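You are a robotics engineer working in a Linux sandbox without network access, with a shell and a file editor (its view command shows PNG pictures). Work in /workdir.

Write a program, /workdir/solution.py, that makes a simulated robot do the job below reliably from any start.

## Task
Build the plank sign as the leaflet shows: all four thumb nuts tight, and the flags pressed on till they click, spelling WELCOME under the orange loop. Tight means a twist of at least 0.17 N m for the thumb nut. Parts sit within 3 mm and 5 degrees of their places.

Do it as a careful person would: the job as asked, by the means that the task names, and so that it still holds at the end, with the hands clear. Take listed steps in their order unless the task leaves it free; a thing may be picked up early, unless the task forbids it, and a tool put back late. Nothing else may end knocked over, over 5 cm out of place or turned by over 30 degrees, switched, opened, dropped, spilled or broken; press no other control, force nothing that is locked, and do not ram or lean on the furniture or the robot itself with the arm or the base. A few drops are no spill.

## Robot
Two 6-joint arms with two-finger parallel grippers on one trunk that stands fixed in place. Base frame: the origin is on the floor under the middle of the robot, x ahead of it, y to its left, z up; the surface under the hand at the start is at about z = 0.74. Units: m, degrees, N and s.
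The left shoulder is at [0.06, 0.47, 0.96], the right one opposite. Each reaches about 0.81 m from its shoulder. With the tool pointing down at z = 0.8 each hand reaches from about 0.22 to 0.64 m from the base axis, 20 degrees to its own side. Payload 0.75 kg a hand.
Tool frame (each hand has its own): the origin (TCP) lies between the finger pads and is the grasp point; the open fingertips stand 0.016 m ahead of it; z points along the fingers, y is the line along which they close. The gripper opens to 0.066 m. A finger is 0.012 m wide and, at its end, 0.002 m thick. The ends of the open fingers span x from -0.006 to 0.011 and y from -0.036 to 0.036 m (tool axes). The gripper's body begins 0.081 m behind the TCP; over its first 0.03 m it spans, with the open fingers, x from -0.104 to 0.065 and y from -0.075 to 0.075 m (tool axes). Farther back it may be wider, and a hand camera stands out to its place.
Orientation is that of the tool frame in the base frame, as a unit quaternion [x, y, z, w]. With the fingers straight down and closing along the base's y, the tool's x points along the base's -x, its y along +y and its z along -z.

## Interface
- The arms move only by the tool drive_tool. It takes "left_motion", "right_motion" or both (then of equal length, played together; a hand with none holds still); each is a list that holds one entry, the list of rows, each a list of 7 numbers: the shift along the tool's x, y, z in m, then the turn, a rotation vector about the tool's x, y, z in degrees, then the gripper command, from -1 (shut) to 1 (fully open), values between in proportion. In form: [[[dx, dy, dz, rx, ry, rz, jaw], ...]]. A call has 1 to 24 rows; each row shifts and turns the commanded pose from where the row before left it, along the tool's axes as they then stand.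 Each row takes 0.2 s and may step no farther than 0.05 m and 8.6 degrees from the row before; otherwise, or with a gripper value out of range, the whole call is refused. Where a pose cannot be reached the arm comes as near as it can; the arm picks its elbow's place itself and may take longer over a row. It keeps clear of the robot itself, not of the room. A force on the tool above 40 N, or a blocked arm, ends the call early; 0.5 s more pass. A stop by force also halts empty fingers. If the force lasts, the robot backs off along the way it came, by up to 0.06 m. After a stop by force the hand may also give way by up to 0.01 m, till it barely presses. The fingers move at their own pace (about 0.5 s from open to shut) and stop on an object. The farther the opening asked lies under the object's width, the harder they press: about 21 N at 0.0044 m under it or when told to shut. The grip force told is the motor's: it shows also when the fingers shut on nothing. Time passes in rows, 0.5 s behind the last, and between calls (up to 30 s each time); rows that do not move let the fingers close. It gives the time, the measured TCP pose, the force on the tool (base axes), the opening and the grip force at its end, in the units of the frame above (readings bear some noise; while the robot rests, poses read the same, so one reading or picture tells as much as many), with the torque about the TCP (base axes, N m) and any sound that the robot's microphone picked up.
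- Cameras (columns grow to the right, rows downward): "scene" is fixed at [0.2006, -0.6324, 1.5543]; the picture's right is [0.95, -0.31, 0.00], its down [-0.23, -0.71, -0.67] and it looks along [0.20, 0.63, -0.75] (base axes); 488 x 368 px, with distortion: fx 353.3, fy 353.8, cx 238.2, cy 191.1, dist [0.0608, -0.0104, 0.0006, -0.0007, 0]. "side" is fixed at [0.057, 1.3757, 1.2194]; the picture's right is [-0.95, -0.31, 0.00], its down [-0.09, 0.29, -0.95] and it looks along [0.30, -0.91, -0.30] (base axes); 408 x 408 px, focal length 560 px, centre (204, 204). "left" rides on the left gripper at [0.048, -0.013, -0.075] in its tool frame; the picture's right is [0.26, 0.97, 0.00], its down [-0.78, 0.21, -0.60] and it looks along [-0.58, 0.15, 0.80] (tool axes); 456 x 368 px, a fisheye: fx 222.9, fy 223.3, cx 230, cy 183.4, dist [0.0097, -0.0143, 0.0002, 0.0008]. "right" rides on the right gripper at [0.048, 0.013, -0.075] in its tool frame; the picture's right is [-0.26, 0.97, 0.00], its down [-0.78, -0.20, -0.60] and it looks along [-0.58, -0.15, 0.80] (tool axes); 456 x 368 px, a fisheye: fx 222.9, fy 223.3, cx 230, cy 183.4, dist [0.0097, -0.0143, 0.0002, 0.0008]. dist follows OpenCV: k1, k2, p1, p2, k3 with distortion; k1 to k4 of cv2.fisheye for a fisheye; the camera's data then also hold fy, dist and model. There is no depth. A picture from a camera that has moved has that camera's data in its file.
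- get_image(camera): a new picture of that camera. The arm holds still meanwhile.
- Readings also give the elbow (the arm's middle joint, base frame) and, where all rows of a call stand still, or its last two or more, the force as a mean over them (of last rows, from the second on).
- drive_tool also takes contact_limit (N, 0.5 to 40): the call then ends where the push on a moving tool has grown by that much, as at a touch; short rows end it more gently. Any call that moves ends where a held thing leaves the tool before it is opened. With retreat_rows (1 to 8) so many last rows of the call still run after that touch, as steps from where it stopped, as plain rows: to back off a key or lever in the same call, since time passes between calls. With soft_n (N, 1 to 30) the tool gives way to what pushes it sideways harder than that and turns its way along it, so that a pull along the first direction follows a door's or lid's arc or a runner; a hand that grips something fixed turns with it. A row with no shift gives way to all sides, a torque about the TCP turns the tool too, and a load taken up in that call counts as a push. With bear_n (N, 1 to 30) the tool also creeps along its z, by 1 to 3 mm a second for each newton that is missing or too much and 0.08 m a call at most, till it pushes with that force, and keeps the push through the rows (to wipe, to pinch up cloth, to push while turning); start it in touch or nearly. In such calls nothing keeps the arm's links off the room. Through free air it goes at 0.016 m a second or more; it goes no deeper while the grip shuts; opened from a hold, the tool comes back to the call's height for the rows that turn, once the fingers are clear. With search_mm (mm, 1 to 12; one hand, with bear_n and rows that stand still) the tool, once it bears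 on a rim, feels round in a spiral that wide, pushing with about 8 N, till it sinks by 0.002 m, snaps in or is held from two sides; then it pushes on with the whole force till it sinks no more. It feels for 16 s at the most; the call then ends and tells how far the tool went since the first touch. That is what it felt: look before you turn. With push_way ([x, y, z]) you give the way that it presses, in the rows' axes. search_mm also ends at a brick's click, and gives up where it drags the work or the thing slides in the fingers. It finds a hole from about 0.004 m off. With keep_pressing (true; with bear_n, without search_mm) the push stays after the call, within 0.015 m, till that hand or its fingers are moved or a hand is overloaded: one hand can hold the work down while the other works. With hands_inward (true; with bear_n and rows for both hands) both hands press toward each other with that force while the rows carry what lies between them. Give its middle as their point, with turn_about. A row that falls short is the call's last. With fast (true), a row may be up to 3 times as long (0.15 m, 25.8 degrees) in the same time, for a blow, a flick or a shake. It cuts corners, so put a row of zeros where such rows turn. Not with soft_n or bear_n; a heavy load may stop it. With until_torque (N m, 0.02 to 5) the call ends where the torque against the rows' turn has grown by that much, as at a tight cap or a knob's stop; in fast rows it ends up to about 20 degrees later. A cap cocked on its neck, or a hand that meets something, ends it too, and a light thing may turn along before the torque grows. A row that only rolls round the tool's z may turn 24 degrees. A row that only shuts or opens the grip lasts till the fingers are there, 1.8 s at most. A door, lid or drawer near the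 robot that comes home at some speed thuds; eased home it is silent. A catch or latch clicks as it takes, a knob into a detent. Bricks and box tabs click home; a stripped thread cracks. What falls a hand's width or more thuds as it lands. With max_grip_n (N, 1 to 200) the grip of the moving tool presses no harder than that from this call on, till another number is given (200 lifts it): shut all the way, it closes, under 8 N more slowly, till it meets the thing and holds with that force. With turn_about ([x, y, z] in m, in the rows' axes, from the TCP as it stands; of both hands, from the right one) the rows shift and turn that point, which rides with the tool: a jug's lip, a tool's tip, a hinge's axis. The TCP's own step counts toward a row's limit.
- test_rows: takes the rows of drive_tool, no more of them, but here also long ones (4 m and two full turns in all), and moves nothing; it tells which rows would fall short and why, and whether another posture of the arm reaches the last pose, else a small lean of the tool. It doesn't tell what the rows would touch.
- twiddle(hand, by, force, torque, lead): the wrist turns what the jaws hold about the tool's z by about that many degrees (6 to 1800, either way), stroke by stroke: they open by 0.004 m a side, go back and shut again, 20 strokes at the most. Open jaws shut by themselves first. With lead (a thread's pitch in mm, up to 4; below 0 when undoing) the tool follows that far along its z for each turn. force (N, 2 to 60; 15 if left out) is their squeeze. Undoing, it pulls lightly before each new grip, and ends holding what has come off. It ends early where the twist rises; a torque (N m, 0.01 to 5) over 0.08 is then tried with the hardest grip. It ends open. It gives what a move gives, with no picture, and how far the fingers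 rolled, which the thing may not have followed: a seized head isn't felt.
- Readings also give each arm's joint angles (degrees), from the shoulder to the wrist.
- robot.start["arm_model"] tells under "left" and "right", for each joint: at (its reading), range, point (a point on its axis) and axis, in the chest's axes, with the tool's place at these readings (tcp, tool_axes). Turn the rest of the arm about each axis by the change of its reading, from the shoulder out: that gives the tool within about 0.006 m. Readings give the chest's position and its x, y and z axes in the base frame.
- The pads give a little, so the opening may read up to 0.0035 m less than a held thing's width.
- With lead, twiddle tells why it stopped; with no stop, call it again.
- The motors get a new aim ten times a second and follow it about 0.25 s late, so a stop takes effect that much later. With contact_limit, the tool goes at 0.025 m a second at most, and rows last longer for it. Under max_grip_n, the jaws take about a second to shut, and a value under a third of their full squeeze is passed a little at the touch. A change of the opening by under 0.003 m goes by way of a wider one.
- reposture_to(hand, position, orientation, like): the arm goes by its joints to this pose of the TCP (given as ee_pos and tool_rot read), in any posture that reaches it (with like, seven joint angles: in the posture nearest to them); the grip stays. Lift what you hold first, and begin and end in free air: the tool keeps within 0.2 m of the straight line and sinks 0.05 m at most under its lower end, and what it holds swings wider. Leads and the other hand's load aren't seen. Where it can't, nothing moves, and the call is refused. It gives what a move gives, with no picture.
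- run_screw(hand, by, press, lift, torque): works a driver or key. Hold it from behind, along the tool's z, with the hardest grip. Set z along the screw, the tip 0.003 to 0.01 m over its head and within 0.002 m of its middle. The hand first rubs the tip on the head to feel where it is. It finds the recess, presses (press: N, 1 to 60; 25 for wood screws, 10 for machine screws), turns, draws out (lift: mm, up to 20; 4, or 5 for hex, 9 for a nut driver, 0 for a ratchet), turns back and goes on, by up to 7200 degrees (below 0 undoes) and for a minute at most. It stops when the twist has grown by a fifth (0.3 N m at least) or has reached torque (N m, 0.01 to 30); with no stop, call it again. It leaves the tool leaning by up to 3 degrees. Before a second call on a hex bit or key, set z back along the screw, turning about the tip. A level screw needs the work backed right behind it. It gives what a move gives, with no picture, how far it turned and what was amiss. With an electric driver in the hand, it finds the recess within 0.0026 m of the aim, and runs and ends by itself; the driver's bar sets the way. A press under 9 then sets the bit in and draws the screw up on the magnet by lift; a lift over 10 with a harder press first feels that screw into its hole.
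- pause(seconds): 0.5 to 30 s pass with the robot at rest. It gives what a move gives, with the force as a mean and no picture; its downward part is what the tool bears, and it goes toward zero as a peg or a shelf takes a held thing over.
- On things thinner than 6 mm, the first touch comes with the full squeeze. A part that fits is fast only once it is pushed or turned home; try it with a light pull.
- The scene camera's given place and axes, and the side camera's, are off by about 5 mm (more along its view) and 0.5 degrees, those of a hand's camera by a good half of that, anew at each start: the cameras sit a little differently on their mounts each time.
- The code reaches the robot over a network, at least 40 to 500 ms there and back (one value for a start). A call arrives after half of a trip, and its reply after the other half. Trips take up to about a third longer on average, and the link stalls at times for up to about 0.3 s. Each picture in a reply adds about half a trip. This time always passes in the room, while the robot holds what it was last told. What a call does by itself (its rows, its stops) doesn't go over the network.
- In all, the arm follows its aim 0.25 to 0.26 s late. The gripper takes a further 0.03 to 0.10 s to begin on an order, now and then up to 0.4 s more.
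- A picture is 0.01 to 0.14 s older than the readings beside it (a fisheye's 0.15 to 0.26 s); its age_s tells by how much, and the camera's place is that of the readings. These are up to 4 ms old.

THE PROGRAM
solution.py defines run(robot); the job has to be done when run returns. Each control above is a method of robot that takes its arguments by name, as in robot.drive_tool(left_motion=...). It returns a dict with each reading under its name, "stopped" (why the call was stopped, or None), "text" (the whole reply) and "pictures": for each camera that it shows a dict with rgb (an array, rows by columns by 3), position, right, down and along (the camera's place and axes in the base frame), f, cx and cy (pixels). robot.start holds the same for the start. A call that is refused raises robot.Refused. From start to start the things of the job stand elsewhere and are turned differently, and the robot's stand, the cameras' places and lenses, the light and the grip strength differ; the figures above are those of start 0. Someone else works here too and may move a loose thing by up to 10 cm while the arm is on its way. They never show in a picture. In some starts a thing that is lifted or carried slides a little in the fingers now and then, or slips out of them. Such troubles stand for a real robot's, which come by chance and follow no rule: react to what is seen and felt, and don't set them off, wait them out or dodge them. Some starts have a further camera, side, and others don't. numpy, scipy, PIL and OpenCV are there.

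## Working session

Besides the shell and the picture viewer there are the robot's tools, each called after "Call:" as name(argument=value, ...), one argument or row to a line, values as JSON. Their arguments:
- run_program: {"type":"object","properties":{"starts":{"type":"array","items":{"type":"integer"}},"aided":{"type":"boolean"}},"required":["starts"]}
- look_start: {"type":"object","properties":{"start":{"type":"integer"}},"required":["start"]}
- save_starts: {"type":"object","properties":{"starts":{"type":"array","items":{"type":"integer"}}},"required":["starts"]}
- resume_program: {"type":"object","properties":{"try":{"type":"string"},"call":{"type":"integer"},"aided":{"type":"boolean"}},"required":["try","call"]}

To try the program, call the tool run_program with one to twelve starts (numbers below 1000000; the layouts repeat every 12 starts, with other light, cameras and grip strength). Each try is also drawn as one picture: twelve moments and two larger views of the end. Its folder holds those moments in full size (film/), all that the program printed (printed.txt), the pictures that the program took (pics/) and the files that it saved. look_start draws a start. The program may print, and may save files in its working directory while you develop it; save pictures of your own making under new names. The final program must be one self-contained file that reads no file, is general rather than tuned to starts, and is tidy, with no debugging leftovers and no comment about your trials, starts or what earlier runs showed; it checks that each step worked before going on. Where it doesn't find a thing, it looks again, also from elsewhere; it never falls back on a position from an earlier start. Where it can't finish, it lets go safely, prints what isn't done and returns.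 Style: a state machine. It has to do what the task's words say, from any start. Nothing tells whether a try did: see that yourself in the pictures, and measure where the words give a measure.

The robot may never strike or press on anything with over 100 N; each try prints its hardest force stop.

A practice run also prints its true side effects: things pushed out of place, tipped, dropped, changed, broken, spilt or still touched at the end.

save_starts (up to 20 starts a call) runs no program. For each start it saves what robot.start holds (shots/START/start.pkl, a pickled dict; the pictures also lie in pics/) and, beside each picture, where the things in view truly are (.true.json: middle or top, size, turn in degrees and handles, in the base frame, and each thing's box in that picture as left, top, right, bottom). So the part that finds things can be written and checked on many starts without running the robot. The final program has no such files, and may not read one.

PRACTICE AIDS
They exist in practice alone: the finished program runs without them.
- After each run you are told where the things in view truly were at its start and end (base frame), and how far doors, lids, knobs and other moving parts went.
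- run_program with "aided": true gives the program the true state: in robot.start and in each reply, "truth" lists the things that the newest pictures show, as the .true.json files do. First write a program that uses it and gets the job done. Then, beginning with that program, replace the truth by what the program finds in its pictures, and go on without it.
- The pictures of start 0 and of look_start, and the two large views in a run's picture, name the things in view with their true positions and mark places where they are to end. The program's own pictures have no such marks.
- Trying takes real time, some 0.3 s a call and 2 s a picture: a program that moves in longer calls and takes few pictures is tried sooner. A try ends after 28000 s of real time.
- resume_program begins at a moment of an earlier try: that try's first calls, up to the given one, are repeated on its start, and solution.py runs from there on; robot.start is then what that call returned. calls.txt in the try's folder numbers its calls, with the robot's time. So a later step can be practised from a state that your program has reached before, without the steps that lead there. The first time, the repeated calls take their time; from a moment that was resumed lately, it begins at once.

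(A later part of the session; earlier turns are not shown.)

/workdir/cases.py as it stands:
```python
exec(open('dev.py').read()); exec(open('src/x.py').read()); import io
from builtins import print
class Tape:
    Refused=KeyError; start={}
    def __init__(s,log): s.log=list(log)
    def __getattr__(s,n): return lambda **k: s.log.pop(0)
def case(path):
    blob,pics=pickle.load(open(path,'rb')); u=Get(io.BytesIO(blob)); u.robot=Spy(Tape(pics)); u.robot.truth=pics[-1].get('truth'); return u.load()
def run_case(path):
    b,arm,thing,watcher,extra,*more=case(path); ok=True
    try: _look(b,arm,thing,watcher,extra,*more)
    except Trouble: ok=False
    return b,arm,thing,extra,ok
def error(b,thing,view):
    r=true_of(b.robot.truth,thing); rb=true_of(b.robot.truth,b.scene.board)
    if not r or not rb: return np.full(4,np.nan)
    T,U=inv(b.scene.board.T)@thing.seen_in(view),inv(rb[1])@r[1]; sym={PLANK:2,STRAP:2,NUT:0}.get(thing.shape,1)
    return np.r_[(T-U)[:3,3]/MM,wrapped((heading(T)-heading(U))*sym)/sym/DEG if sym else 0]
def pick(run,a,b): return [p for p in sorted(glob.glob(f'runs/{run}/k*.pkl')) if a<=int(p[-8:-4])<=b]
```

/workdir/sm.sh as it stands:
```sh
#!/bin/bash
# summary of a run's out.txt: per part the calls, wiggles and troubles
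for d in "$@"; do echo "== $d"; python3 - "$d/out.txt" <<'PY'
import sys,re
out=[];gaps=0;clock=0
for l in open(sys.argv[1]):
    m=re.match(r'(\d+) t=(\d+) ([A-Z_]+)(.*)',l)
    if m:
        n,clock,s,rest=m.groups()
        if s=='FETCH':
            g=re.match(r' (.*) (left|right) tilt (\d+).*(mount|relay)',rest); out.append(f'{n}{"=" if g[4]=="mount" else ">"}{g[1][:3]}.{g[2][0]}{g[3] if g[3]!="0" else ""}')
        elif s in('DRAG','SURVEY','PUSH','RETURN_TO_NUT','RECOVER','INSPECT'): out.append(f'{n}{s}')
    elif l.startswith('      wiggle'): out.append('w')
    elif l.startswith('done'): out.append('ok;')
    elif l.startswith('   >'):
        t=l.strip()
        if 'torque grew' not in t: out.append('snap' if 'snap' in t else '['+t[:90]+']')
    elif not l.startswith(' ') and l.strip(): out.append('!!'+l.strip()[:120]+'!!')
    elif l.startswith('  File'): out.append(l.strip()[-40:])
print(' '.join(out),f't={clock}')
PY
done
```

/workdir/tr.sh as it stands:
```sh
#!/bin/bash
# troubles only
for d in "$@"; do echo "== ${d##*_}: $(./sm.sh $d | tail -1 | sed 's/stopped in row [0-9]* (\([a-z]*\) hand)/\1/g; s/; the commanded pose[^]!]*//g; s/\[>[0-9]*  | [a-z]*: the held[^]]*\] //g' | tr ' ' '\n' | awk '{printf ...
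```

Call:
run_program(
  starts=[56,57,58,59,60,61,62,63,64,65,66,67],
  aided=true,
)

```text
start 56: the program ran to its end; ended at 3322 s after 1785 calls; force stops 0; side effects: none; picture: runs/037_start56/film.png
truly, at the start (base frame, m): sign backing board middle [0.484, 0.006, 0.758], turned -170.0 degrees; purple plank middle [0.429, 0.3, 0.76], turned -1.0 degrees; black plank middle [0.439, 0.368, 0.764], turned -1.0 degrees; green plank middle [0.427, 0.232, 0.76], turned -1.0 degrees; end strap middle [0.356, 0.432, 0.758], turned -91.0 degrees; end strap middle [0.516, 0.428, 0.758], turned -91.0 degrees; thumb nut middle [0.508, -0.256, 0.75], turned 45.0 degrees; thumb nut middle [0.544, -0.393, 0.75], turned 179.0 degrees; thumb nut middle [0.324, -0.232, 0.75], turned 150.0 degrees; thumb nut middle [0.477, -0.159, 0.746], turned 128.0 degrees; orange letter flag middle [0.356, -0.51, 0.746], turned -76.0 degrees; cream letter flag middle [0.441, -0.444, 0.746], turned 134.0 degrees; purple letter flag middle [0.699, -0.272, 0.746], turned -173.0 degrees; green letter flag middle [0.286, -0.469, 0.746], turned -146.0 degrees; yellow letter flag middle [0.279, -0.13, 0.746], turned -159.0 degrees; pink letter flag middle [0.383, -0.262, 0.75], turned 142.0 degrees
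truly, at the end (base frame, m): sign backing board middle [0.334, 0.017, 0.758], turned -90.0 degrees; purple plank middle [0.355, 0.016, 0.758], turned 90.0 degrees; black plank middle [0.314, 0.009, 0.762], turned -90.0 degrees; green plank middle [0.272, 0.018, 0.758], turned 90.0 degrees; end strap middle [0.312, -0.126, 0.764], turned 90.0 degrees; end strap middle [0.315, 0.16, 0.764], turned -91.0 degrees; thumb nut middle [0.357, 0.16, 0.773], turned 112.0 degrees; thumb nut middle [0.355, -0.126, 0.773], turned -134.0 degrees; thumb nut middle [0.271, -0.126, 0.773], turned 33.0 degrees; thumb nut middle [0.273, 0.16, 0.773], turned 167.0 degrees; orange letter flag middle [0.312, 0.125, 0.768], turned -91.0 degrees; cream letter flag middle [0.31, -0.091, 0.768], turned -90.0 degrees; purple letter flag middle [0.311, 0.053, 0.768], turned -91.0 degrees; green letter flag middle [0.311, 0.017, 0.768], turned -90.0 degrees; yellow letter flag middle [0.311, -0.019, 0.768], turned -90.0 degrees; pink letter flag middle [0.31, -0.055, 0.768], turned -90.0 degrees
setbacks 4 todo 0

start 57: the program ran to its end; ended at 3247 s after 1429 calls; force stops 0; side effects: none; picture: runs/037_start57/film.png
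truly, at the start (base frame, m): sign backing board middle [0.481, 0.09, 0.758], turned -85.0 degrees; purple plank middle [0.439, 0.405, 0.76], turned -8.0 degrees; black plank middle [0.457, 0.471, 0.764], turned -8.0 degrees; green plank middle [0.429, 0.338, 0.76], turned -8.0 degrees; end strap middle [0.383, 0.545, 0.758], turned -98.0 degrees; end strap middle [0.542, 0.522, 0.758], turned -98.0 degrees; thumb nut middle [0.335, -0.019, 0.746], turned 32.0 degrees; thumb nut middle [0.279, -0.39, 0.746], turned -70.0 degrees; thumb nut middle [0.609, -0.054, 0.746], turned 170.0 degrees; thumb nut middle [0.405, -0.294, 0.75], turned 127.0 degrees; orange letter flag middle [0.572, -0.268, 0.75], turned -3.0 degrees; cream letter flag middle [0.443, -0.205, 0.75], turned 131.0 degrees; purple letter flag middle [0.613, 0.092, 0.746], turned 20.0 degrees; green letter flag middle [0.412, -0.368, 0.746], turned 8.0 degrees; yellow letter flag middle [0.538, -0.206, 0.75], turned -14.0 degrees; pink letter flag middle [0.269, -0.162, 0.746], turned 46.0 degrees
truly, at the end (base frame, m): sign backing board middle [0.373, 0.078, 0.758], turned -92.0 degrees; purple plank middle [0.394, 0.077, 0.758], turned 88.0 degrees; black plank middle [0.353, 0.07, 0.762], turned -92.0 degrees; green plank middle [0.312, 0.081, 0.758], turned 88.0 degrees; end strap middle [0.348, -0.064, 0.764], turned -92.0 degrees; end strap middle [0.357, 0.222, 0.764], turned -92.0 degrees; thumb nut middle [0.316, 0.223, 0.773], turned 124.0 degrees; thumb nut middle [0.306, -0.063, 0.773], turned 179.0 degrees; thumb nut middle [0.39, -0.066, 0.773], turned 91.0 degrees; thumb nut middle [0.4, 0.22, 0.773], turned 80.0 degrees; orange letter flag middle [0.354, 0.187, 0.768], turned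 -92.0 degrees; cream letter flag middle [0.346, -0.029, 0.768], turned -92.0 degrees; purple letter flag middle [0.351, 0.115, 0.768], turned -92.0 degrees; green letter flag middle [0.35, 0.079, 0.768], turned -92.0 degrees; yellow letter flag middle [0.349, 0.043, 0.768], turned -92.0 degrees; pink letter flag middle [0.347, 0.007, 0.768], turned -92.0 degrees
setbacks 0 todo 0

start 58: the program ran to its end; ended at 3005 s after 1679 calls; force stops 0; side effects: none; picture: runs/037_start58/film.png
truly, at the start (base frame, m): sign backing board middle [0.481, 0.034, 0.758], turned -87.0 degrees; purple plank middle [0.47, 0.326, 0.76], turned 4.0 degrees; black plank middle [0.473, 0.395, 0.764], turned 4.0 degrees; green plank middle [0.475, 0.259, 0.76], turned 4.0 degrees; end strap middle [0.385, 0.45, 0.758], turned -86.0 degrees; end strap middle [0.545, 0.463, 0.758], turned -86.0 degrees; thumb nut middle [0.285, 0.081, 0.746], turned 135.0 degrees; thumb nut middle [0.275, -0.153, 0.746], turned -79.0 degrees; thumb nut middle [0.393, -0.322, 0.75], turned -35.0 degrees; thumb nut middle [0.452, -0.32, 0.75], turned -29.0 degrees; orange letter flag middle [0.624, -0.155, 0.746], turned 23.0 degrees; cream letter flag middle [0.645, -0.256, 0.746], turned -25.0 degrees; purple letter flag middle [0.63, -0.087, 0.746], turned 141.0 degrees; green letter flag middle [0.298, -0.475, 0.746], turned 8.0 degrees; yellow letter flag middle [0.346, 0.009, 0.746], turned -12.0 degrees; pink letter flag middle [0.339, -0.167, 0.746], turned -90.0 degrees
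truly, at the end (base frame, m): sign backing board middle [0.372, 0.011, 0.758], turned -95.0 degrees; purple plank middle [0.393, 0.009, 0.758], turned 85.0 degrees; black plank middle [0.351, 0.004, 0.762], turned -95.0 degrees; green plank middle [0.31, 0.017, 0.758], turned 85.0 degrees; end strap middle [0.34, -0.129, 0.764], turned 86.0 degrees; end strap middle [0.363, 0.155, 0.764], turned -95.0 degrees; thumb nut middle [0.321, 0.159, 0.773], turned -170.0 degrees; thumb nut middle [0.405, 0.152, 0.773], turned -7.0 degrees; thumb nut middle [0.298, -0.126, 0.773], turned -149.0 degrees; thumb nut middle [0.382, -0.133, 0.773], turned -110.0 degrees; orange letter flag middle [0.358, 0.12, 0.768], turned -96.0 degrees; cream letter flag middle [0.34, -0.095, 0.768], turned -94.0 degrees; purple letter flag middle [0.352, 0.048, 0.768], turned -95.0 degrees; green letter flag middle [0.349, 0.012, 0.768], turned -94.0 degrees; yellow letter flag middle [0.346, -0.024, 0.768], turned -94.0 degrees; pink letter flag middle [0.343, -0.059, 0.768], turned -95.0 degrees
setbacks 0 todo 0

start 59: the program ran to its end; ended at 4047 s after 2016 calls; force stops 0; side effects: none; picture: runs/037_start59/film.png
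truly, at the start (base frame, m): sign backing board middle [0.489, 0.045, 0.758], turned 1.0 degrees; purple plank middle [0.449, 0.268, 0.76], turned 9.0 degrees; black plank middle [0.447, 0.337, 0.764], turned 9.0 degrees; green plank middle [0.459, 0.201, 0.76], turned 9.0 degrees; end strap middle [0.355, 0.385, 0.758], turned -81.0 degrees; end strap middle [0.513, 0.409, 0.758], turned -81.0 degrees; thumb nut middle [0.267, -0.393, 0.746], turned 24.0 degrees; thumb nut middle [0.257, -0.228, 0.746], turned 110.0 degrees; thumb nut middle [0.57, -0.211, 0.75], turned 57.0 degrees; thumb nut middle [0.612, -0.157, 0.746], turned 137.0 degrees; orange letter flag middle [0.545, -0.469, 0.746], turned 45.0 degrees; cream letter flag middle [0.529, -0.317, 0.75], turned 56.0 degrees; purple letter flag middle [0.509, -0.125, 0.746], turned 24.0 degrees; green letter flag middle [0.338, -0.087, 0.746], turned -31.0 degrees; yellow letter flag middle [0.334, -0.451, 0.746], turned 66.0 degrees; pink letter flag middle [0.374, -0.324, 0.75], turned -176.0 degrees
truly, at the end (base frame, m): sign backing board middle [0.329, -0.033, 0.758], turned 88.0 degrees; purple plank middle [0.308, -0.033, 0.758], turned 88.0 degrees; black plank middle [0.35, -0.026, 0.762], turned 88.0 degrees; green plank middle [0.391, -0.034, 0.758], turned 88.0 degrees; end strap middle [0.356, 0.11, 0.764], turned -92.0 degrees; end strap middle [0.343, -0.176, 0.764], turned 88.0 degrees; thumb nut middle [0.397, 0.108, 0.773], turned 94.0 degrees; thumb nut middle [0.386, -0.178, 0.773], turned -18.0 degrees; thumb nut middle [0.302, -0.175, 0.773], turned -136.0 degrees; thumb nut middle [0.313, 0.111, 0.773], turned -160.0 degrees; orange letter flag middle [0.349, -0.142, 0.768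], turned 89.0 degrees; cream letter flag middle [0.358, 0.073, 0.768], turned 88.0 degrees; purple letter flag middle [0.352, -0.071, 0.768], turned 88.0 degrees; green letter flag middle [0.353, -0.035, 0.768], turned 87.0 degrees; yellow letter flag middle [0.355, 0.001, 0.768], turned 87.0 degrees; pink letter flag middle [0.356, 0.037, 0.768], turned 86.0 degrees
setbacks 2 todo 0

start 60: the program ran to its end; ended at 2873 s after 1633 calls; force stops 0; side effects: none; picture: runs/037_start60/film.png
truly, at the start (base frame, m): sign backing board middle [0.471, 0.174, 0.758], turned -89.0 degrees; purple plank middle [0.447, 0.467, 0.76], turned 0.0 degrees; black plank middle [0.455, 0.535, 0.764], turned 0.0 degrees; green plank middle [0.446, 0.399, 0.76], turned 0.0 degrees; end strap middle [0.372, 0.597, 0.758], turned -90.0 degrees; end strap middle [0.532, 0.597, 0.758], turned -90.0 degrees; thumb nut middle [0.384, -0.134, 0.75], turned -50.0 degrees; thumb nut middle [0.418, -0.025, 0.746], turned -91.0 degrees; thumb nut middle [0.402, -0.219, 0.75], turned -142.0 degrees; thumb nut middle [0.318, -0.167, 0.75], turned -176.0 degrees; orange letter flag middle [0.339, 0.089, 0.746], turned 107.0 degrees; cream letter flag middle [0.626, 0.091, 0.746], turned -93.0 degrees; purple letter flag middle [0.423, -0.368, 0.746], turned -102.0 degrees; green letter flag middle [0.537, -0.315, 0.746], turned 79.0 degrees; yellow letter flag middle [0.288, -0.353, 0.746], turned -90.0 degrees; pink letter flag middle [0.487, -0.101, 0.75], turned 134.0 degrees
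truly, at the end (base frame, m): sign backing board middle [0.337, 0.159, 0.758], turned -91.0 degrees; purple plank middle [0.358, 0.158, 0.758], turned 89.0 degrees; black plank middle [0.316, 0.151, 0.762], turned -91.0 degrees; green plank middle [0.275, 0.16, 0.758], turned 89.0 degrees; end strap middle [0.315, 0.015, 0.764], turned -90.0 degrees; end strap middle [0.318, 0.302, 0.764], turned -91.0 degrees; thumb nut middle [0.276, 0.302, 0.773], turned 57.0 degrees; thumb nut middle [0.36, 0.301, 0.773], turned -64.0 degrees; thumb nut middle [0.273, 0.016, 0.773], turned 31.0 degrees; thumb nut middle [0.357, 0.015, 0.773], turned 112.0 degrees; orange letter flag middle [0.314, 0.267, 0.768], turned -92.0 degrees; cream letter flag middle [0.312, 0.051, 0.768], turned -90.0 degrees; purple letter flag middle [0.313, 0.195, 0.768], turned -91.0 degrees; green letter flag middle [0.313, 0.159, 0.768], turned -90.0 degrees; yellow letter flag middle [0.313, 0.123, 0.768], turned -90.0 degrees; pink letter flag middle [0.312, 0.087, 0.768], turned -90.0 degrees
setbacks 0 todo 0

start 61: the program did not end by itself; ended at 76 s after 44 calls; force stops 0; side effects: none; picture: runs/037_start61/film.png
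truly, at the start (base frame, m): sign backing board middle [0.481, 0.014, 0.758], turned -89.0 degrees; purple plank middle [0.454, 0.287, 0.76], turned 0.0 degrees; black plank middle [0.463, 0.355, 0.764], turned 0.0 degrees; green plank middle [0.454, 0.219, 0.76], turned 0.0 degrees; end strap middle [0.379, 0.417, 0.758], turned -90.0 degrees; end strap middle [0.539, 0.416, 0.758], turned -90.0 degrees; thumb nut middle [0.645, -0.102, 0.746], turned -152.0 degrees; thumb nut middle [0.296, 0.044, 0.746], turned 8.0 degrees; thumb nut middle [0.349, -0.314, 0.75], turned -152.0 degrees; thumb nut middle [0.413, -0.313, 0.75], turned -58.0 degrees; orange letter flag middle [0.555, -0.402, 0.75], turned -13.0 degrees; cream letter flag middle [0.486, -0.41, 0.75], turned -64.0 degrees; purple letter flag middle [0.504, -0.326, 0.75], turned -139.0 degrees; green letter flag middle [0.327, -0.238, 0.75], turned 144.0 degrees; yellow letter flag middle [0.613, -0.159, 0.746], turned -121.0 degrees; pink letter flag middle [0.309, -0.048, 0.746], turned 111.0 degrees
truly, at the end (base frame, m): sign backing board middle [0.481, 0.014, 0.758], turned -89.0 degrees; purple plank middle [0.454, 0.287, 0.76], turned 0.0 degrees; black plank middle [0.463, 0.355, 0.764], turned 0.0 degrees; green plank middle [0.454, 0.219, 0.76], turned 0.0 degrees; end strap middle [0.379, 0.417, 0.758], turned -90.0 degrees; end strap middle [0.539, 0.416, 0.758], turned -90.0 degrees; thumb nut middle [0.645, -0.102, 0.746], turned -152.0 degrees; thumb nut middle [0.296, 0.044, 0.746], turned 8.0 degrees; thumb nut middle [0.349, -0.314, 0.75], turned -152.0 degrees; thumb nut middle [0.413, -0.313, 0.75], turned -58.0 degrees; orange letter flag middle [0.555, -0.402, 0.75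], turned -13.0 degrees; cream letter flag middle [0.486, -0.41, 0.75], turned -64.0 degrees; purple letter flag middle [0.504, -0.326, 0.75], turned -139.0 degrees; green letter flag middle [0.327, -0.238, 0.75], turned 144.0 degrees; yellow letter flag middle [0.613, -0.159, 0.746], turned -121.0 degrees; pink letter flag middle [0.309, -0.048, 0.746], turned 111.0 degrees

start 62: the program ran to its end; ended at 3378 s after 1410 calls; force stops 0; side effects: none; picture: runs/037_start62/film.png
truly, at the start (base frame, m): sign backing board middle [0.454, 0.047, 0.758], turned -8.0 degrees; purple plank middle [0.464, 0.273, 0.76], turned -1.0 degrees; black plank middle [0.461, 0.528, 0.748], turned 168.0 degrees; green plank middle [0.463, 0.205, 0.76], turned -1.0 degrees; end strap middle [0.392, 0.405, 0.758], turned -91.0 degrees; end strap middle [0.552, 0.401, 0.758], turned -91.0 degrees; thumb nut middle [0.609, -0.158, 0.746], turned -37.0 degrees; thumb nut middle [0.406, -0.362, 0.75], turned 155.0 degrees; thumb nut middle [0.258, -0.055, 0.746], turned 18.0 degrees; thumb nut middle [0.317, -0.239, 0.75], turned 63.0 degrees; orange letter flag middle [0.331, -0.358, 0.75], turned -138.0 degrees; cream letter flag middle [0.464, -0.226, 0.75], turned -48.0 degrees; purple letter flag middle [0.519, -0.31, 0.75], turned -128.0 degrees; green letter flag middle [0.549, -0.388, 0.75], turned 50.0 degrees; yellow letter flag middle [0.28, -0.134, 0.746], turned -169.0 degrees; pink letter flag middle [0.396, -0.463, 0.746], turned -93.0 degrees
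truly, at the end (base frame, m): sign backing board middle [0.302, -0.025, 0.758], turned 89.0 degrees; purple plank middle [0.281, -0.026, 0.758], turned 89.0 degrees; black plank middle [0.322, -0.017, 0.762], turned 89.0 degrees; green plank middle [0.364, -0.027, 0.758], turned 89.0 degrees; end strap middle [0.324, 0.118, 0.764], turned -91.0 degrees; end strap middle [0.32, -0.168, 0.764], turned 89.0 degrees; thumb nut middle [0.283, 0.118, 0.773], turned 89.0 degrees; thumb nut middle [0.277, -0.168, 0.773], turned -15.0 degrees; thumb nut middle [0.361, -0.169, 0.773], turned -150.0 degrees; thumb nut middle [0.367, 0.117, 0.773], turned 119.0 degrees; orange letter flag middle [0.323, -0.134, 0.768], turned 88.0 degrees; cream letter flag middle [0.327, 0.082, 0.768], turned 88.0 degrees; purple letter flag middle [0.324, -0.062, 0.768], turned 88.0 degrees; green letter flag middle [0.325, -0.026, 0.768], turned 89.0 degrees; yellow letter flag middle [0.325, 0.01, 0.768], turned 89.0 degrees; pink letter flag middle [0.326, 0.046, 0.768], turned 88.0 degrees
setbacks 0 todo 0

start 63: the program ran to its end; ended at 3241 s after 1670 calls; force stops 0; side effects: none; picture: runs/037_start63/film.png
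truly, at the start (base frame, m): sign backing board middle [0.495, 0.099, 0.758], turned -93.0 degrees; purple plank middle [0.437, 0.389, 0.76], turned -2.0 degrees; black plank middle [0.455, 0.589, 0.748], turned 0.0 degrees; green plank middle [0.434, 0.321, 0.76], turned -2.0 degrees; end strap middle [0.368, 0.522, 0.758], turned -92.0 degrees; end strap middle [0.528, 0.515, 0.758], turned -92.0 degrees; thumb nut middle [0.539, -0.344, 0.746], turned 10.0 degrees; thumb nut middle [0.37, -0.033, 0.746], turned -125.0 degrees; thumb nut middle [0.493, -0.25, 0.75], turned -90.0 degrees; thumb nut middle [0.355, 0.124, 0.746], turned -136.0 degrees; orange letter flag middle [0.264, -0.167, 0.746], turned 161.0 degrees; cream letter flag middle [0.312, -0.428, 0.746], turned -24.0 degrees; purple letter flag middle [0.635, -0.261, 0.746], turned 85.0 degrees; green letter flag middle [0.416, -0.402, 0.746], turned -129.0 degrees; yellow letter flag middle [0.377, -0.298, 0.75], turned 30.0 degrees; pink letter flag middle [0.339, 0.039, 0.746], turned 122.0 degrees
truly, at the end (base frame, m): sign backing board middle [0.38, 0.105, 0.758], turned -90.0 degrees; purple plank middle [0.402, 0.104, 0.758], turned 90.0 degrees; black plank middle [0.36, 0.096, 0.762], turned -90.0 degrees; green plank middle [0.319, 0.106, 0.758], turned 90.0 degrees; end strap middle [0.359, -0.038, 0.764], turned 89.0 degrees; end strap middle [0.361, 0.248, 0.764], turned -90.0 degrees; thumb nut middle [0.317, -0.038, 0.773], turned -179.0 degrees; thumb nut middle [0.403, 0.247, 0.773], turned -44.0 degrees; thumb nut middle [0.319, 0.248, 0.773], turned 24.0 degrees; thumb nut middle [0.401, -0.039, 0.773], turned -173.0 degrees; orange letter flag middle [0.357, 0.212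, 0.768], turned -91.0 degrees; cream letter flag middle [0.356, -0.004, 0.768], turned -90.0 degrees; purple letter flag middle [0.357, 0.14, 0.768], turned -91.0 degrees; green letter flag middle [0.357, 0.104, 0.768], turned -90.0 degrees; yellow letter flag middle [0.356, 0.068, 0.768], turned -90.0 degrees; pink letter flag middle [0.356, 0.032, 0.768], turned -90.0 degrees
setbacks 2 todo 0

start 64: the program ran to its end; ended at 2866 s after 1548 calls; force stops 0; side effects: none; picture: runs/037_start64/film.png
truly, at the start (base frame, m): sign backing board middle [0.545, 0.061, 0.758], turned -101.0 degrees; purple plank middle [0.497, 0.353, 0.76], turned 2.0 degrees; black plank middle [0.499, 0.566, 0.751], turned -166.0 degrees; green plank middle [0.499, 0.285, 0.76], turned 2.0 degrees; end strap middle [0.419, 0.481, 0.758], turned -88.0 degrees; end strap middle [0.579, 0.485, 0.758], turned -88.0 degrees; thumb nut middle [0.352, -0.419, 0.746], turned 176.0 degrees; thumb nut middle [0.635, -0.209, 0.75], turned -5.0 degrees; thumb nut middle [0.326, -0.361, 0.746], turned 51.0 degrees; thumb nut middle [0.368, -0.003, 0.746], turned 154.0 degrees; orange letter flag middle [0.58, -0.26, 0.75], turned -98.0 degrees; cream letter flag middle [0.467, -0.233, 0.75], turned -151.0 degrees; purple letter flag middle [0.617, -0.329, 0.75], turned 151.0 degrees; green letter flag middle [0.324, -0.093, 0.746], turned 130.0 degrees; yellow letter flag middle [0.378, -0.251, 0.75], turned 126.0 degrees; pink letter flag middle [0.49, -0.338, 0.75], turned -52.0 degrees
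truly, at the end (base frame, m): sign backing board middle [0.379, 0.044, 0.758], turned -95.0 degrees; purple plank middle [0.4, 0.042, 0.758], turned 84.0 degrees; black plank middle [0.357, 0.037, 0.762], turned -95.0 degrees; green plank middle [0.318, 0.051, 0.758], turned 85.0 degrees; end strap middle [0.346, -0.097, 0.764], turned 85.0 degrees; end strap middle [0.372, 0.189, 0.764], turned -95.0 degrees; thumb nut middle [0.331, 0.193, 0.773], turned -87.0 degrees; thumb nut middle [0.387, -0.1, 0.773], turned -80.0 degrees; thumb nut middle [0.303, -0.092, 0.773], turned -114.0 degrees; thumb nut middle [0.414, 0.185, 0.773], turned 168.0 degrees; orange letter flag middle [0.365, 0.153, 0.768], turned -97.0 degrees; cream letter flag middle [0.362, 0.117, 0.768], turned -96.0 degrees; purple letter flag middle [0.359, 0.082, 0.768], turned -96.0 degrees; green letter flag middle [0.355, 0.046, 0.768], turned -95.0 degrees; yellow letter flag middle [0.352, 0.01, 0.768], turned -95.0 degrees; pink letter flag middle [0.348, -0.026, 0.768], turned -95.0 degrees
setbacks 0 todo 0

start 65: the program ran to its end; ended at 2938 s after 1641 calls; force stops 0; side effects: none; picture: runs/037_start65/film.png
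truly, at the start (base frame, m): sign backing board middle [0.481, 0.051, 0.758], turned 43.0 degrees; purple plank middle [0.473, 0.361, 0.76], turned 5.0 degrees; black plank middle [0.475, 0.43, 0.764], turned 5.0 degrees; green plank middle [0.479, 0.293, 0.76], turned 5.0 degrees; end strap middle [0.386, 0.483, 0.758], turned -85.0 degrees; end strap middle [0.545, 0.499, 0.758], turned -85.0 degrees; thumb nut middle [0.375, -0.347, 0.75], turned -66.0 degrees; thumb nut middle [0.556, -0.319, 0.75], turned -139.0 degrees; thumb nut middle [0.317, -0.22, 0.75], turned -58.0 degrees; thumb nut middle [0.397, -0.184, 0.75], turned 9.0 degrees; orange letter flag middle [0.446, -0.464, 0.746], turned -48.0 degrees; cream letter flag middle [0.45, -0.341, 0.75], turned -168.0 degrees; purple letter flag middle [0.468, -0.185, 0.75], turned 10.0 degrees; green letter flag middle [0.264, -0.157, 0.746], turned -154.0 degrees; yellow letter flag middle [0.483, -0.277, 0.75], turned -93.0 degrees; pink letter flag middle [0.304, -0.395, 0.746], turned -104.0 degrees
truly, at the end (base frame, m): sign backing board middle [0.348, 0.042, 0.758], turned 84.0 degrees; purple plank middle [0.327, 0.044, 0.758], turned 84.0 degrees; black plank middle [0.369, 0.049, 0.762], turned 84.0 degrees; green plank middle [0.41, 0.036, 0.758], turned 84.0 degrees; end strap middle [0.383, 0.183, 0.764], turned -96.0 degrees; end strap middle [0.354, -0.102, 0.764], turned 84.0 degrees; thumb nut middle [0.341, 0.187, 0.773], turned -47.0 degrees; thumb nut middle [0.395, -0.107, 0.773], turned 149.0 degrees; thumb nut middle [0.425, 0.178, 0.773], turned 40.0 degrees; thumb nut middle [0.311, -0.098, 0.773], turned -95.0 degrees; orange letter flag middle [0.359, -0.067, 0.768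], turned 85.0 degrees; cream letter flag middle [0.363, -0.031, 0.768], turned 84.0 degrees; purple letter flag middle [0.367, 0.005, 0.768], turned 85.0 degrees; green letter flag middle [0.371, 0.041, 0.768], turned 84.0 degrees; yellow letter flag middle [0.374, 0.076, 0.768], turned 84.0 degrees; pink letter flag middle [0.378, 0.112, 0.768], turned 84.0 degrees
setbacks 1 todo 0

start 66: the program ran to its end; ended at 3073 s after 1559 calls; force stops 0; side effects: none; picture: runs/037_start66/film.png
truly, at the start (base frame, m): sign backing board middle [0.498, 0.109, 0.758], turned -91.0 degrees; purple plank middle [0.449, 0.406, 0.76], turned -5.0 degrees; black plank middle [0.463, 0.473, 0.764], turned -5.0 degrees; green plank middle [0.443, 0.338, 0.76], turned -5.0 degrees; end strap middle [0.384, 0.542, 0.758], turned -95.0 degrees; end strap middle [0.544, 0.529, 0.758], turned -95.0 degrees; thumb nut middle [0.386, -0.062, 0.746], turned 180.0 degrees; thumb nut middle [0.267, -0.364, 0.746], turned -16.0 degrees; thumb nut middle [0.348, 0.097, 0.746], turned 151.0 degrees; thumb nut middle [0.308, -0.053, 0.746], turned -70.0 degrees; orange letter flag middle [0.456, -0.26, 0.75], turned -63.0 degrees; cream letter flag middle [0.353, -0.153, 0.75], turned -86.0 degrees; purple letter flag middle [0.5, -0.189, 0.75], turned 145.0 degrees; green letter flag middle [0.387, -0.247, 0.75], turned 26.0 degrees; yellow letter flag middle [0.638, -0.089, 0.746], turned -44.0 degrees; pink letter flag middle [0.425, -0.398, 0.746], turned -29.0 degrees
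truly, at the end (base frame, m): sign backing board middle [0.382, 0.107, 0.758], turned -90.0 degrees; purple plank middle [0.404, 0.106, 0.758], turned 90.0 degrees; black plank middle [0.362, 0.099, 0.762], turned -90.0 degrees; green plank middle [0.321, 0.108, 0.758], turned 90.0 degrees; end strap middle [0.362, -0.036, 0.764], turned 90.0 degrees; end strap middle [0.363, 0.251, 0.764], turned -90.0 degrees; thumb nut middle [0.319, -0.036, 0.773], turned -15.0 degrees; thumb nut middle [0.403, -0.036, 0.773], turned -162.0 degrees; thumb nut middle [0.405, 0.25, 0.773], turned -136.0 degrees; thumb nut middle [0.321, 0.25, 0.773], turned 0.0 degrees; orange letter flag middle [0.359, 0.216, 0.768], turned -92.0 degrees; cream letter flag middle [0.359, 0.18, 0.768], turned -91.0 degrees; purple letter flag middle [0.359, 0.144, 0.768], turned -91.0 degrees; green letter flag middle [0.359, 0.108, 0.768], turned -90.0 degrees; yellow letter flag middle [0.359, 0.072, 0.768], turned -90.0 degrees; pink letter flag middle [0.358, 0.036, 0.768], turned -90.0 degrees
setbacks 1 todo 0

start 67: the program ran to its end; ended at 4303 s after 1988 calls; force stops 0; side effects: none; picture: runs/037_start67/film.png
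truly, at the start (base frame, m): sign backing board middle [0.495, 0.194, 0.758], turned -179.0 degrees; purple plank middle [0.43, 0.409, 0.76], turned 2.0 degrees; black plank middle [0.436, 0.478, 0.764], turned 2.0 degrees; green plank middle [0.432, 0.341, 0.76], turned 2.0 degrees; end strap middle [0.351, 0.537, 0.758], turned -88.0 degrees; end strap middle [0.511, 0.542, 0.758], turned -88.0 degrees; thumb nut middle [0.634, -0.086, 0.746], turned 24.0 degrees; thumb nut middle [0.382, -0.057, 0.746], turned -37.0 degrees; thumb nut middle [0.603, -0.038, 0.746], turned 153.0 degrees; thumb nut middle [0.412, -0.348, 0.746], turned 179.0 degrees; orange letter flag middle [0.483, 0.063, 0.746], turned 158.0 degrees; cream letter flag middle [0.285, -0.009, 0.746], turned 164.0 degrees; purple letter flag middle [0.457, -0.035, 0.746], turned -74.0 degrees; green letter flag middle [0.364, 0.064, 0.746], turned 172.0 degrees; yellow letter flag middle [0.27, -0.351, 0.746], turned -24.0 degrees; pink letter flag middle [0.378, -0.418, 0.746], turned -129.0 degrees
truly, at the end (base frame, m): sign backing board middle [0.38, 0.111, 0.758], turned -90.0 degrees; purple plank middle [0.402, 0.11, 0.758], turned 90.0 degrees; black plank middle [0.36, 0.103, 0.762], turned -90.0 degrees; green plank middle [0.319, 0.111, 0.758], turned 90.0 degrees; end strap middle [0.36, -0.032, 0.764], turned 90.0 degrees; end strap middle [0.359, 0.254, 0.764], turned -90.0 degrees; thumb nut middle [0.318, -0.032, 0.773], turned -103.0 degrees; thumb nut middle [0.402, 0.254, 0.773], turned 108.0 degrees; thumb nut middle [0.402, -0.032, 0.773], turned 92.0 degrees; thumb nut middle [0.318, 0.254, 0.773], turned -70.0 degrees; orange letter flag middle [0.356, 0.22, 0.768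], turned -91.0 degrees; cream letter flag middle [0.356, 0.184, 0.768], turned -91.0 degrees; purple letter flag middle [0.356, 0.148, 0.768], turned -91.0 degrees; green letter flag middle [0.357, 0.112, 0.768], turned -90.0 degrees; yellow letter flag middle [0.357, 0.076, 0.768], turned -90.0 degrees; pink letter flag middle [0.357, 0.04, 0.768], turned -89.0 degrees
setbacks 5 todo 0
```

```bash
cd /workdir; ls runs/037_start61 | head -30; cat runs/037_start61/printed.txt | tail -20; cat runs/037_start61/out.txt | tail; tail -5 runs/037_start61/calls.txt | cut -c1-300; ./tr.sh runs/037_* | cut -c1-900
```

```text
c0000_survey.pkl
calls.txt
film
film.png
out.txt
pics
printed.txt
solution.py
0 t=0 SURVEY
40 67.0 s get_image
41 71.2 s drive_tool
42 71.5 s get_image
43 75.6 s drive_tool
44 76.0 s get_image
== start56: 44>O.r 56DRAG 69DRAG 83DRAG 131=bla.l !!present: left: the held thing left the tool!! 189>bla.l 255=gre.l !!thread: left: the held thing left the tool!! 443>str.l 478>nut.r 677>nut.r8 1091=nut.r !!present: right: the held thing left the tool!! 1149>nut.r !!relay: right: the held thing left the tool!! 1374>W.r8 1388=W.l w snap w ok; 1490>L.r31 1538>C.r8 1550=C.r w w snap [>1601 heard: pop |] 1605PUSH snap ok; 1716>E.r 1778INSPECT !!the sign is built!! t=3317 
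== start57: 44>E.r16 57>nut.r 70DRAG 85DRAG 136>bla.l 268>str.l 310>nut.r 486>nut.r 689>nut.r8 879>nut.r37 1110>W.r 1162>E.r 1209>L.l37 1346>M.r 1422INSPECT !!the sign is built!! t=3240 
== start58: 44>M.r 54>O.r8 66>nut.l 77DRAG 93DRAG 223=gre.l w w w ok; 365>str.l 586>nut.r 1210>W.r24 1269>E.r 1327>L.r37 1340=L.l w w snap ok; 1545>E.r24 1560=E.r w w w snap ok; 1672INSPECT !!the sign is built!! t=3000 
== start59: 44>C.r 56DRAG 77DRAG 92DRAG 246>str.l 674>nut.r16 872>nut.r24 895=nut.l w w w w w w w !!thread: the nut does not go on!! 1275=W.r snap w [>1307 heard: pop |] snap w [>1328 heard: pop |] snap w [>1352 heard: pop |] !!thread: the W does not go on!! 1409=W.r8 w 1449PUSH 1461PUSH ok; 1633=M.r8 w snap w ok; 1736INSPECT 1786PUSH 1798PUSH ok; 1814PUSH 1827PUSH ok; 1844PUSH 1858PUSH ok; 1877PUSH 1891PUSH ok; 1912PUSH 1930PUSH ok; 1950PUSH 1966PUSH ok; 1985PUSH 2000PUSH ok; !!the sign is built!! t=4042 
== start60: 44>W.l16 57>nut.r8 76DRAG 93DRAG 150>bla.l 353>nut.r16 585>nut.r16 1259>E.r16 1319>L.r16 1398>C.r16 1458>O.r16 1563>E.l43 1626INSPECT !!the sign is built!! t=2867 
== start61: t=0 
== start62: 44>O.r 54>nut.r 66DRAG 80DRAG 93DRAG 105DRAG 119=pur.l w w w w ok; 314>str.l 743>nut.r 940>nut.r24 1218=C.r w w snap ok; 1346>E.r24 1403INSPECT !!the sign is built!! t=3372 
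== start63: 44>M.r8 54>nut.l24 65>nut.r 79DRAG 95DRAG 315>nut.r !!fetch: the nut is not where it was!! 363>nut.r 563>nut.r 1190>W.r 1202=W.l w w w !!thread: the W does not go on!! 1355>E.r 1413>L.r16 1463>C.r 1511>O.r 1523=O.l w snap [>1563 heard: pop |] 1567PUSH snap ok; 1663INSPECT !!the sign is built!! t=3236 
== start64: 44>C.r 56>nut.r8 65DRAG 81DRAG 271>str.l 315>nut.r 495>nut.r 923>nut.r24 1170>W.r8 1182=W.l w w snap [>1233 heard: pop |] 1237PUSH snap ok; 1246>E.r8 1290>L.r8 1464=E.r w w snap ok; 1541INSPECT !!the sign is built!! t=2860 
== start65: 44DRAG 61DRAG 257>str.l 329=nut.r !!present: right: the held thing left the tool!! 782>nut.r 975>nut.r 1159=W.r w w w w snap w ok; 1311>E.r 1438>O.r16 1448=O.l w w snap ok; 1507>M.r31 1561>E.r31 1634INSPECT !!the sign is built!! t=2933 
== start66: 44>nut.r !!fetch: the nut is not where it was!! 90>nut.r 103>nut.r24 118>nut.r8 132DRAG 145DRAG 205>bla.l 363>nut.r 582>nut.r 987>nut.r8 1190>W.r 1254>E.r 1317>L.r 1373>C.r 1427>O.r37 1522=E.r snap [>1542 heard: pop |] w snap ok; 1552INSPECT !!the sign is built!! t=3067 
== start67: 44>L.r16 57>W.l31 78>C.r16 100>E.r 112>nut.r 128DRAG 143DRAG 155DRAG 171=pur.l !!present: left: the held thing left the tool!! 279>bla.l 465>nut.r !!relay: right: the held thing left the tool!! 524>nut.r 734>nut.r !!fetch: the nut is not where it was!! 781>nut.r8 785>nut.r8 796>nut.r31 819>nut.r 831=nut.l !!present: left: the held thing left the tool!! 1077>nut.r37 1287>nut.r37 1504>W.r 1519=W.l !!present: the W does not sit in the hand as it should!! 1634>E.r 1708>L.r 1728=L.l w w snap ok; 1790>C.r8 1981INSPECT !!the sign is built!! t=4297 
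```

```bash
cd /workdir; cat w40.py; free -m; nproc; cat /sys/fs/cgroup/memory.max /sys/fs/cgroup/memory.events /sys/fs/cgroup/memory.peak 2>/dev/null; df -h /workdir | tail -1; du -sh runs; ls -la --time-style=full-iso runs/037_start61 | head; ls -la --time-style=full-iso runs/037_start61/pics | tail -3; for s in 56 60 62; do ls -la --time-style=full-iso runs/037_start$s/c0044*; done
```

```text
exec(open('cases.py').read())
def replay(run,n):
    L=pickle.load(open(f'runs/{run}/l{n:04d}_survey.pkl','rb'))
    class Tape2(Tape):
        def __getattr__(s,n):
            def f(**k):
                while s.log and s.log[0]['kind']!='get_image': s.last=s.log.pop(0)['reply']
                return s.log.pop(0)['reply'] if n=='get_image' else s.last
            return f
    b,st=restore(f'runs/{run}/c{n:04d}_survey.pkl',Spy(Tape2(L)))
    truth={}
    for l in L:
        for t in l['reply'].get('truth') or []: truth[t['name'],tuple(t['centre'])]=t
    return b,st,list(truth.values())
if __name__=='__main__':
    b,st,truth=replay(sys.argv[1],int(sys.argv[2]))
    _sift=Scene.sift
    def sift(s,names):
        for t in s.loose:
            r=true_of(truth,t); print(t.name[:3],f's{t.score:.2f} m{t.match:.2f}/{t.support:.0f}',f1(t.T[:3,3]/MM),f1((t.T-r[1])[:3,3]/MM) if r else '?')
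        _sift(s,names)
    Scene.sift=sift
    _fl=Mosaic.flags
    def flags(s,l,a):
        r=_fl(s,l,a); print([(x,round(float(sc),2),f1(T[:2,3]/MM)) for x,(sc,T) in zip(l,r)]); return r
    Mosaic.flags=flags
    _nu=Mosaic.nuts
    def nuts(s,a,c):
        r=_nu(s,a,c); print([(round(float(sc),2),f1(T[:2,3]/MM)) for (sc,T) in r]); cv2.imwrite('/tmp/mos.png',np.dstack([128+s.tint[...,1]*150,128+s.dark*400,128+s.tint[...,0]*150]).clip(0,255).astype(np.uint8)[::-1,::-1]); return r
    Mosaic.nuts=nuts
    try: st()
    except Trouble as e: print(e)
    print([(t['name'][:5],t['centre'][:2],t['tilt']) for t in truth if 'nut' in t['name'] or 'cream' in t['name']])
    pickle.dump([(v.rgb.astype(np.uint8),v.T,v.f,v.c) for v in LAST],open('/tmp/views.pkl','wb'))
               total        used        free      shared  buff/cache   available
Mem:            3984         450        2757          13        1059        3534
Swap:              0           0           0
2
/dev/vda        252G   31G   51G  38% /
29G	runs
total 3460
drwxr-xr-x   4 agent agent    4096 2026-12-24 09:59:01.374411696 +0000 .
drwxr-xr-x 119 agent agent    4096 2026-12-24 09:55:02.290422433 +0000 ..
-rw-r--r--   1 agent agent 2062860 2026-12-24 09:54:38.589267957 +0000 c0000_survey.pkl
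-rw-r--r--   1 agent agent     893 1970-01-01 00:00:00.000000000 +0000 calls.txt
drwxr-xr-x   2 agent agent    4096 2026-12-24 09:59:00.834411721 +0000 film
-rw-r--r--   1 agent agent 1333508 1970-01-01 00:00:00.000000000 +0000 film.png
-rw-r--r--   1 agent agent      13 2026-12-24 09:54:38.582423498 +0000 out.txt
drwxr-xr-x   2 agent agent    4096 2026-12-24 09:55:23.517352387 +0000 pics
-rw-r--r--   1 agent agent       0 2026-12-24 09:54:38.148992277 +0000 printed.txt
-rw-r--r-- 1 agent agent 225747 1970-01-01 00:00:00.000000000 +0000 053_right.png
-rw-r--r-- 1 agent agent    275 1970-01-01 00:00:00.000000000 +0000 055_right.json
-rw-r--r-- 1 agent agent 222351 1970-01-01 00:00:00.000000000 +0000 055_right.png
-rw-r--r-- 1 agent agent 33330 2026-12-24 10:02:28.901100850 +0000 runs/037_start56/c0044_choose.pkl
-rw-r--r-- 1 agent agent 35363 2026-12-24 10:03:09.176740841 +0000 runs/037_start56/c0044_fetch.pkl
-rw-r--r-- 1 agent agent 33332 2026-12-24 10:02:28.978402373 +0000 runs/037_start56/c0044_make_way.pkl
-rw-r--r-- 1 agent agent 33317 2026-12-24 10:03:02.788962128 +0000 runs/037_start60/c0044_choose.pkl
-rw-r--r-- 1 agent agent 34923 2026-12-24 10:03:33.522399474 +0000 runs/037_start60/c0044_fetch.pkl
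-rw-r--r-- 1 agent agent 33319 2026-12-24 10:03:02.846400852 +0000 runs/037_start60/c0044_make_way.pkl
-rw-r--r-- 1 agent agent 33324 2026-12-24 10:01:57.514403786 +0000 runs/037_start62/c0044_choose.pkl
-rw-r--r-- 1 agent agent 35784 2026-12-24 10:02:47.924901285 +0000 runs/037_start62/c0044_fetch.pkl
-rw-r--r-- 1 agent agent 33326 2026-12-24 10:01:57.605762302 +0000 runs/037_start62/c0044_make_way.pkl
```

```bash
cd /workdir; dmesg 2>/dev/null | tail -5; cat src/cam.py; cat src/calib.py; cat cases.py
```

```text
import cv2

LENS_FIELD = 1.02
FINGER_HULLS = [np.array(hull) * MM for hull in (
    [(9.5, 0, 15), (-2, 0, 15), (9.5, 2, 15), (-2, 2, 15), (20.5, 5.6, -40), (20, 23.5, -40), (-20, 6.7, -57),
     (-20, 25, -57)],
    [(x, y, z) for y in (6, 27) for x, z in ((19, -38), (26, -44), (27.5, -52), (21, -62), (21, -70), (-22, -70),
                                             (-22, -55))])]


class View:
    """One picture with its lens; points are given in the camera's own frame."""

    def __init__(self, picture, arm=None):
        axes = np.array([picture['right'], picture['down'], picture['along']], float).T
        self.T = pose(Rot.from_matrix(axes).as_matrix(), picture['position'])
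        self.f = np.array([picture['f'], picture.get('fy', picture['f'])])
        self.c = np.array([picture['cx'], picture['cy']])
        self.dist = np.array(picture.get('dist', np.zeros(5)), float)
        self.fisheye = picture.get('model') == 'fisheye'
        self.rgb = np.asarray(picture['rgb'], np.float32)
        self.arm, self.tool, self.mount = arm, self.T, np.eye(4)
        self.clear = np.zeros(self.rgb.shape[:2], np.float32)
        self.clear[3:-3, 3:-3] = 1
        self.reckoned, self.lever = self.T, np.eye(6)
        self.spread = np.array([0.02 * MM] * 3 + [0.01 * DEG] * 3)
        if arm is not None:
            self.joints, self.width = arm.exact_joints(self.T @ inv(arm.nominal_mount), arm.joints), arm.width
            self.reckon()
            self.mask_fingers(arm.width)
        self.correct(np.zeros(6))
        light = np.sqrt(self.rgb + 10)
        rough = np.linalg.norm(light - cv2.blur(light, (5, 5)), axis=2)
        self.grain = 0.03 + 0.7 * float(np.median(rough[self.clear > 0]))

    def reckon(self):
        self.mount = self.arm.mount
        self.reckoned, self.lever = self.arm.forward(self.joints)
        self.correct(np.zeros(6))

    def correct(self, twist):
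        self.tool = shifted(self.reckoned, twist)
        self.T = self.tool @ self.mount

    def mask_fingers(self, width):
        rows, columns = np.indices(self.clear.shape)
        self.clear[np.hypot(columns - self.c[0], rows - self.c[1]) > LENS_FIELD * self.f[0]] = 0
        for side in (-1, 1):
            for hull in FINGER_HULLS:
                corners = apply(inv(self.mount), (hull + [0, width / 2, 0]) * [1, side, 1])
                share = np.linspace(0, 1, 7)[:, None, None, None]
                lines = self.project((corners[:, None] * share + corners * (1 - share)).reshape(-1, 3))
                outline = cv2.convexHull(np.round(lines).astype(np.int32))
                cv2.fillConvexPoly(self.clear, outline, 0)
                cv2.polylines(self.clear, [outline], True, 0, 9)

    def project(self, X):
        r = np.hypot(X[..., 0], X[..., 1]) + 1e-12
        k = self.dist
        if self.fisheye:
            t = np.arctan2(r, X[..., 2])
            q = t * t
            s = t * (1 + q * (k[0] + q * (k[1] + q * (k[2] + q * k[3])))) / r
        else:
            s = 1 / np.maximum(X[..., 2], 1e-3)
            q = np.minimum((r * s) ** 2, 3.0)
            s = s * (1 + q * (k[0] + q * k[1]))
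        return self.c + self.f * X[..., :2] * s[..., None]

    def rays(self, pixels):
        m = (np.asarray(pixels, float) - self.c) / self.f
        d = np.linalg.norm(m, axis=-1) + 1e-12
        k, t = self.dist, d.copy()
        for _ in range(8):
            q = t * t
            t = d / (1 + q * (k[0] + q * (k[1] + (q * (k[2] + q * k[3]) if self.fisheye else 0))))
        t = t if self.fisheye else np.arctan(t)
        return np.concatenate([m * (np.sin(t) / d)[..., None], np.cos(t)[..., None]], -1)


def sample(image, pixels, how=cv2.INTER_LINEAR):
    pixels = np.asarray(pixels, np.float32)
    grid = pixels.reshape(-1, pixels.shape[-2], 2) if pixels.ndim > 2 else pixels[:, None]
    out = cv2.remap(image, grid, None, how, borderMode=cv2.BORDER_CONSTANT)
    return out.reshape(pixels.shape[:-1] + image.shape[2:])
CALIBRATION = np.r_[[3 * DEG] * 6, [3 * MM] * 3, [1 * MM] * 3]
WANDER = np.array([0.7 * MM] * 3 + [0.15 * DEG] * 3)


class Grid:
    """A bird's-eye raster over a part of the table; its rows run along x and its columns along y."""

    def __init__(self, low, high, cell):
        self.low, self.cell = np.array(low, float), cell
        self.size = tuple(np.ceil((np.array(high) - self.low) / cell).astype(int))
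        self.places = self.low + cell * np.moveaxis(np.indices(self.size), 0, -1)

    def cells(self, places):
        return (np.asarray(places)[..., :2] - self.low) / self.cell

    def lookup(self, image, places):
        return sample(image, self.cells(places)[..., ::-1].reshape(-1, places.shape[-2], 2)).reshape(places.shape[:-1])

    def flatten(self, view, height):
        """The picture as it lies on a level plane, and how many of its pixels fall on a square millimetre there."""
        X = apply(inv(view.T), lift(self.places, height))
        pixels, distance = view.project(X), np.linalg.norm(X, axis=2)
        detail = (view.f[0] * MM / distance) ** 2 * (view.T[2, 3] - height) / distance
        rim = np.minimum(cv2.distanceTransform((view.clear > 0).astype(np.uint8), cv2.DIST_L2, 3) / 12, 1)
        return sample(view.rgb, pixels), (detail * sample(rim, pixels) * (X[..., 2] > 0)).astype(np.float32)


def on_plane(T, rays, height):
    """Where a camera's rays meet a level plane, and how that place moves with the plane's height."""
    rays = rays @ T[:3, :3].T
    slope = rays[:, :2] / rays[:, 2:]
    return T[:2, 3] + slope * (height - T[2, 3]), slope


def common_spots(views, reach):
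    """Patches that two pictures share: for each pair of pictures, their rays to these patches."""
    grid, half, height = Grid((0.2, -0.62), (0.74, 0.72), 1.5 * MM), 12, TABLE + 0.01
    flats, pairs, span = [], [], half + int(reach / grid.cell)
    for view in views:
        image, detail = grid.flatten(view, height)
        whole = cv2.erode((detail > 0.1).astype(np.uint8), np.ones((2 * half + 1,) * 2), borderValue=0)
        image = np.sqrt(cv2.GaussianBlur(image, (0, 0), 1.0) + 10)
        flats.append((image - cv2.GaussianBlur(image, (0, 0), 8), whole))
    for view, (image, whole) in zip(views, flats):
        corners = cv2.goodFeaturesToTrack(np.linalg.norm(image, axis=2), 30, 0.02, 14, mask=whole, blockSize=9)
        corners = np.zeros((0, 2), int) if corners is None else corners[:, 0, ::-1].astype(int)
        for other, (second, usable) in zip(views, flats):
            found = []
            for row, column in corners[usable[tuple(corners.T)] > 0] if other is not view else ():
                top, left = max(row - span, 0), max(column - span, 0)
                patch = image[row - half:row + half + 1, column - half:column + half + 1]
                fit = cv2.matchTemplate(second[top:row + span + 1, left:column + span + 1], patch, cv2.TM_CCOEFF_NORMED)
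                _, best, _, at = cv2.minMaxLoc(fit)
                place = top + at[1] + half, left + at[0] + half
                if best > 0.75 and usable[place] and cv2.circle(fit, at, 6, 0, -1).max() < best - 0.08:
                    found.append([(row, column), place])
            if found:
                points = lift(grid.low + grid.cell * np.array(found), height)
                pairs.append([(v, apply(inv(v.T), points[:, k])) for k, v in enumerate((view, other))])
    return pairs


def align_pictures(arms, views):
    """A first calibration of the arms: the errors with which the overlapping pictures agree."""
    spread = np.tile(CALIBRATION, len(arms))

    def misses(scaled, pairs, doubt):
        for arm, errors in zip(arms, np.split(scaled * spread, len(arms))):
            arm.errors = errors
        for view in views:
            view.reckon()
        rows = []
        for pair in pairs:
            (a, slope_a), (b, slope_b) = (on_plane(view.T, rays, TABLE + 0.01) for view, rays in pair)
            parallax = (slope_a - slope_b) * 8 * MM / doubt
            size = np.sqrt(1 + (parallax ** 2).sum(1, keepdims=True))
            miss = (a - b) / doubt
            rows.append(miss - parallax * (miss * parallax).sum(1, keepdims=True) / (size * (size + 1)))
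        return np.vstack(rows)

    scaled = np.zeros(len(spread))
    for reach, doubts in ((0.075, (30, 20, 12, 8, 5, 4, 3)), (0.025, (4, 3, 2, 2))):
        pairs = common_spots(views, reach)
        if not pairs:
            raise Trouble('the pictures of the table have nothing in common')
        for doubt in np.array(doubts) * MM:
            miss = misses(scaled, pairs, doubt)
            J = np.stack([misses(scaled + 0.01 * e, pairs, doubt) - miss for e in np.eye(len(scaled))], -1) / 0.01
            trust = 1 / (1 + (miss ** 2).sum(1) / 3)
            J, miss = (J * trust[:, None, None]).reshape(-1, len(scaled)), (miss * trust[:, None]).ravel()
            scaled -= np.linalg.solve(J.T @ J + np.eye(len(scaled)), J.T @ miss + scaled)
        misses(scaled, pairs, doubt)
exec(open('dev.py').read()); exec(open('src/x.py').read()); import io
from builtins import print
class Tape:
    Refused=KeyError; start={}
    def __init__(s,log): s.log=list(log)
    def __getattr__(s,n): return lambda **k: s.log.pop(0)
def case(path):
    blob,pics=pickle.load(open(path,'rb')); u=Get(io.BytesIO(blob)); u.robot=Spy(Tape(pics)); u.robot.truth=pics[-1].get('truth'); return u.load()
def run_case(path):
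    b,arm,thing,watcher,extra,*more=case(path); ok=True
    try: _look(b,arm,thing,watcher,extra,*more)
    except Trouble: ok=False
    return b,arm,thing,extra,ok
def error(b,thing,view):
    r=true_of(b.robot.truth,thing); rb=true_of(b.robot.truth,b.scene.board)
    if not r or not rb: return np.full(4,np.nan)
    T,U=inv(b.scene.board.T)@thing.seen_in(view),inv(rb[1])@r[1]; sym={PLANK:2,STRAP:2,NUT:0}.get(thing.shape,1)
    return np.r_[(T-U)[:3,3]/MM,wrapped((heading(T)-heading(U))*sym)/sym/DEG if sym else 0]
def pick(run,a,b): return [p for p in sorted(glob.glob(f'runs/{run}/k*.pkl')) if a<=int(p[-8:-4])<=b]
```

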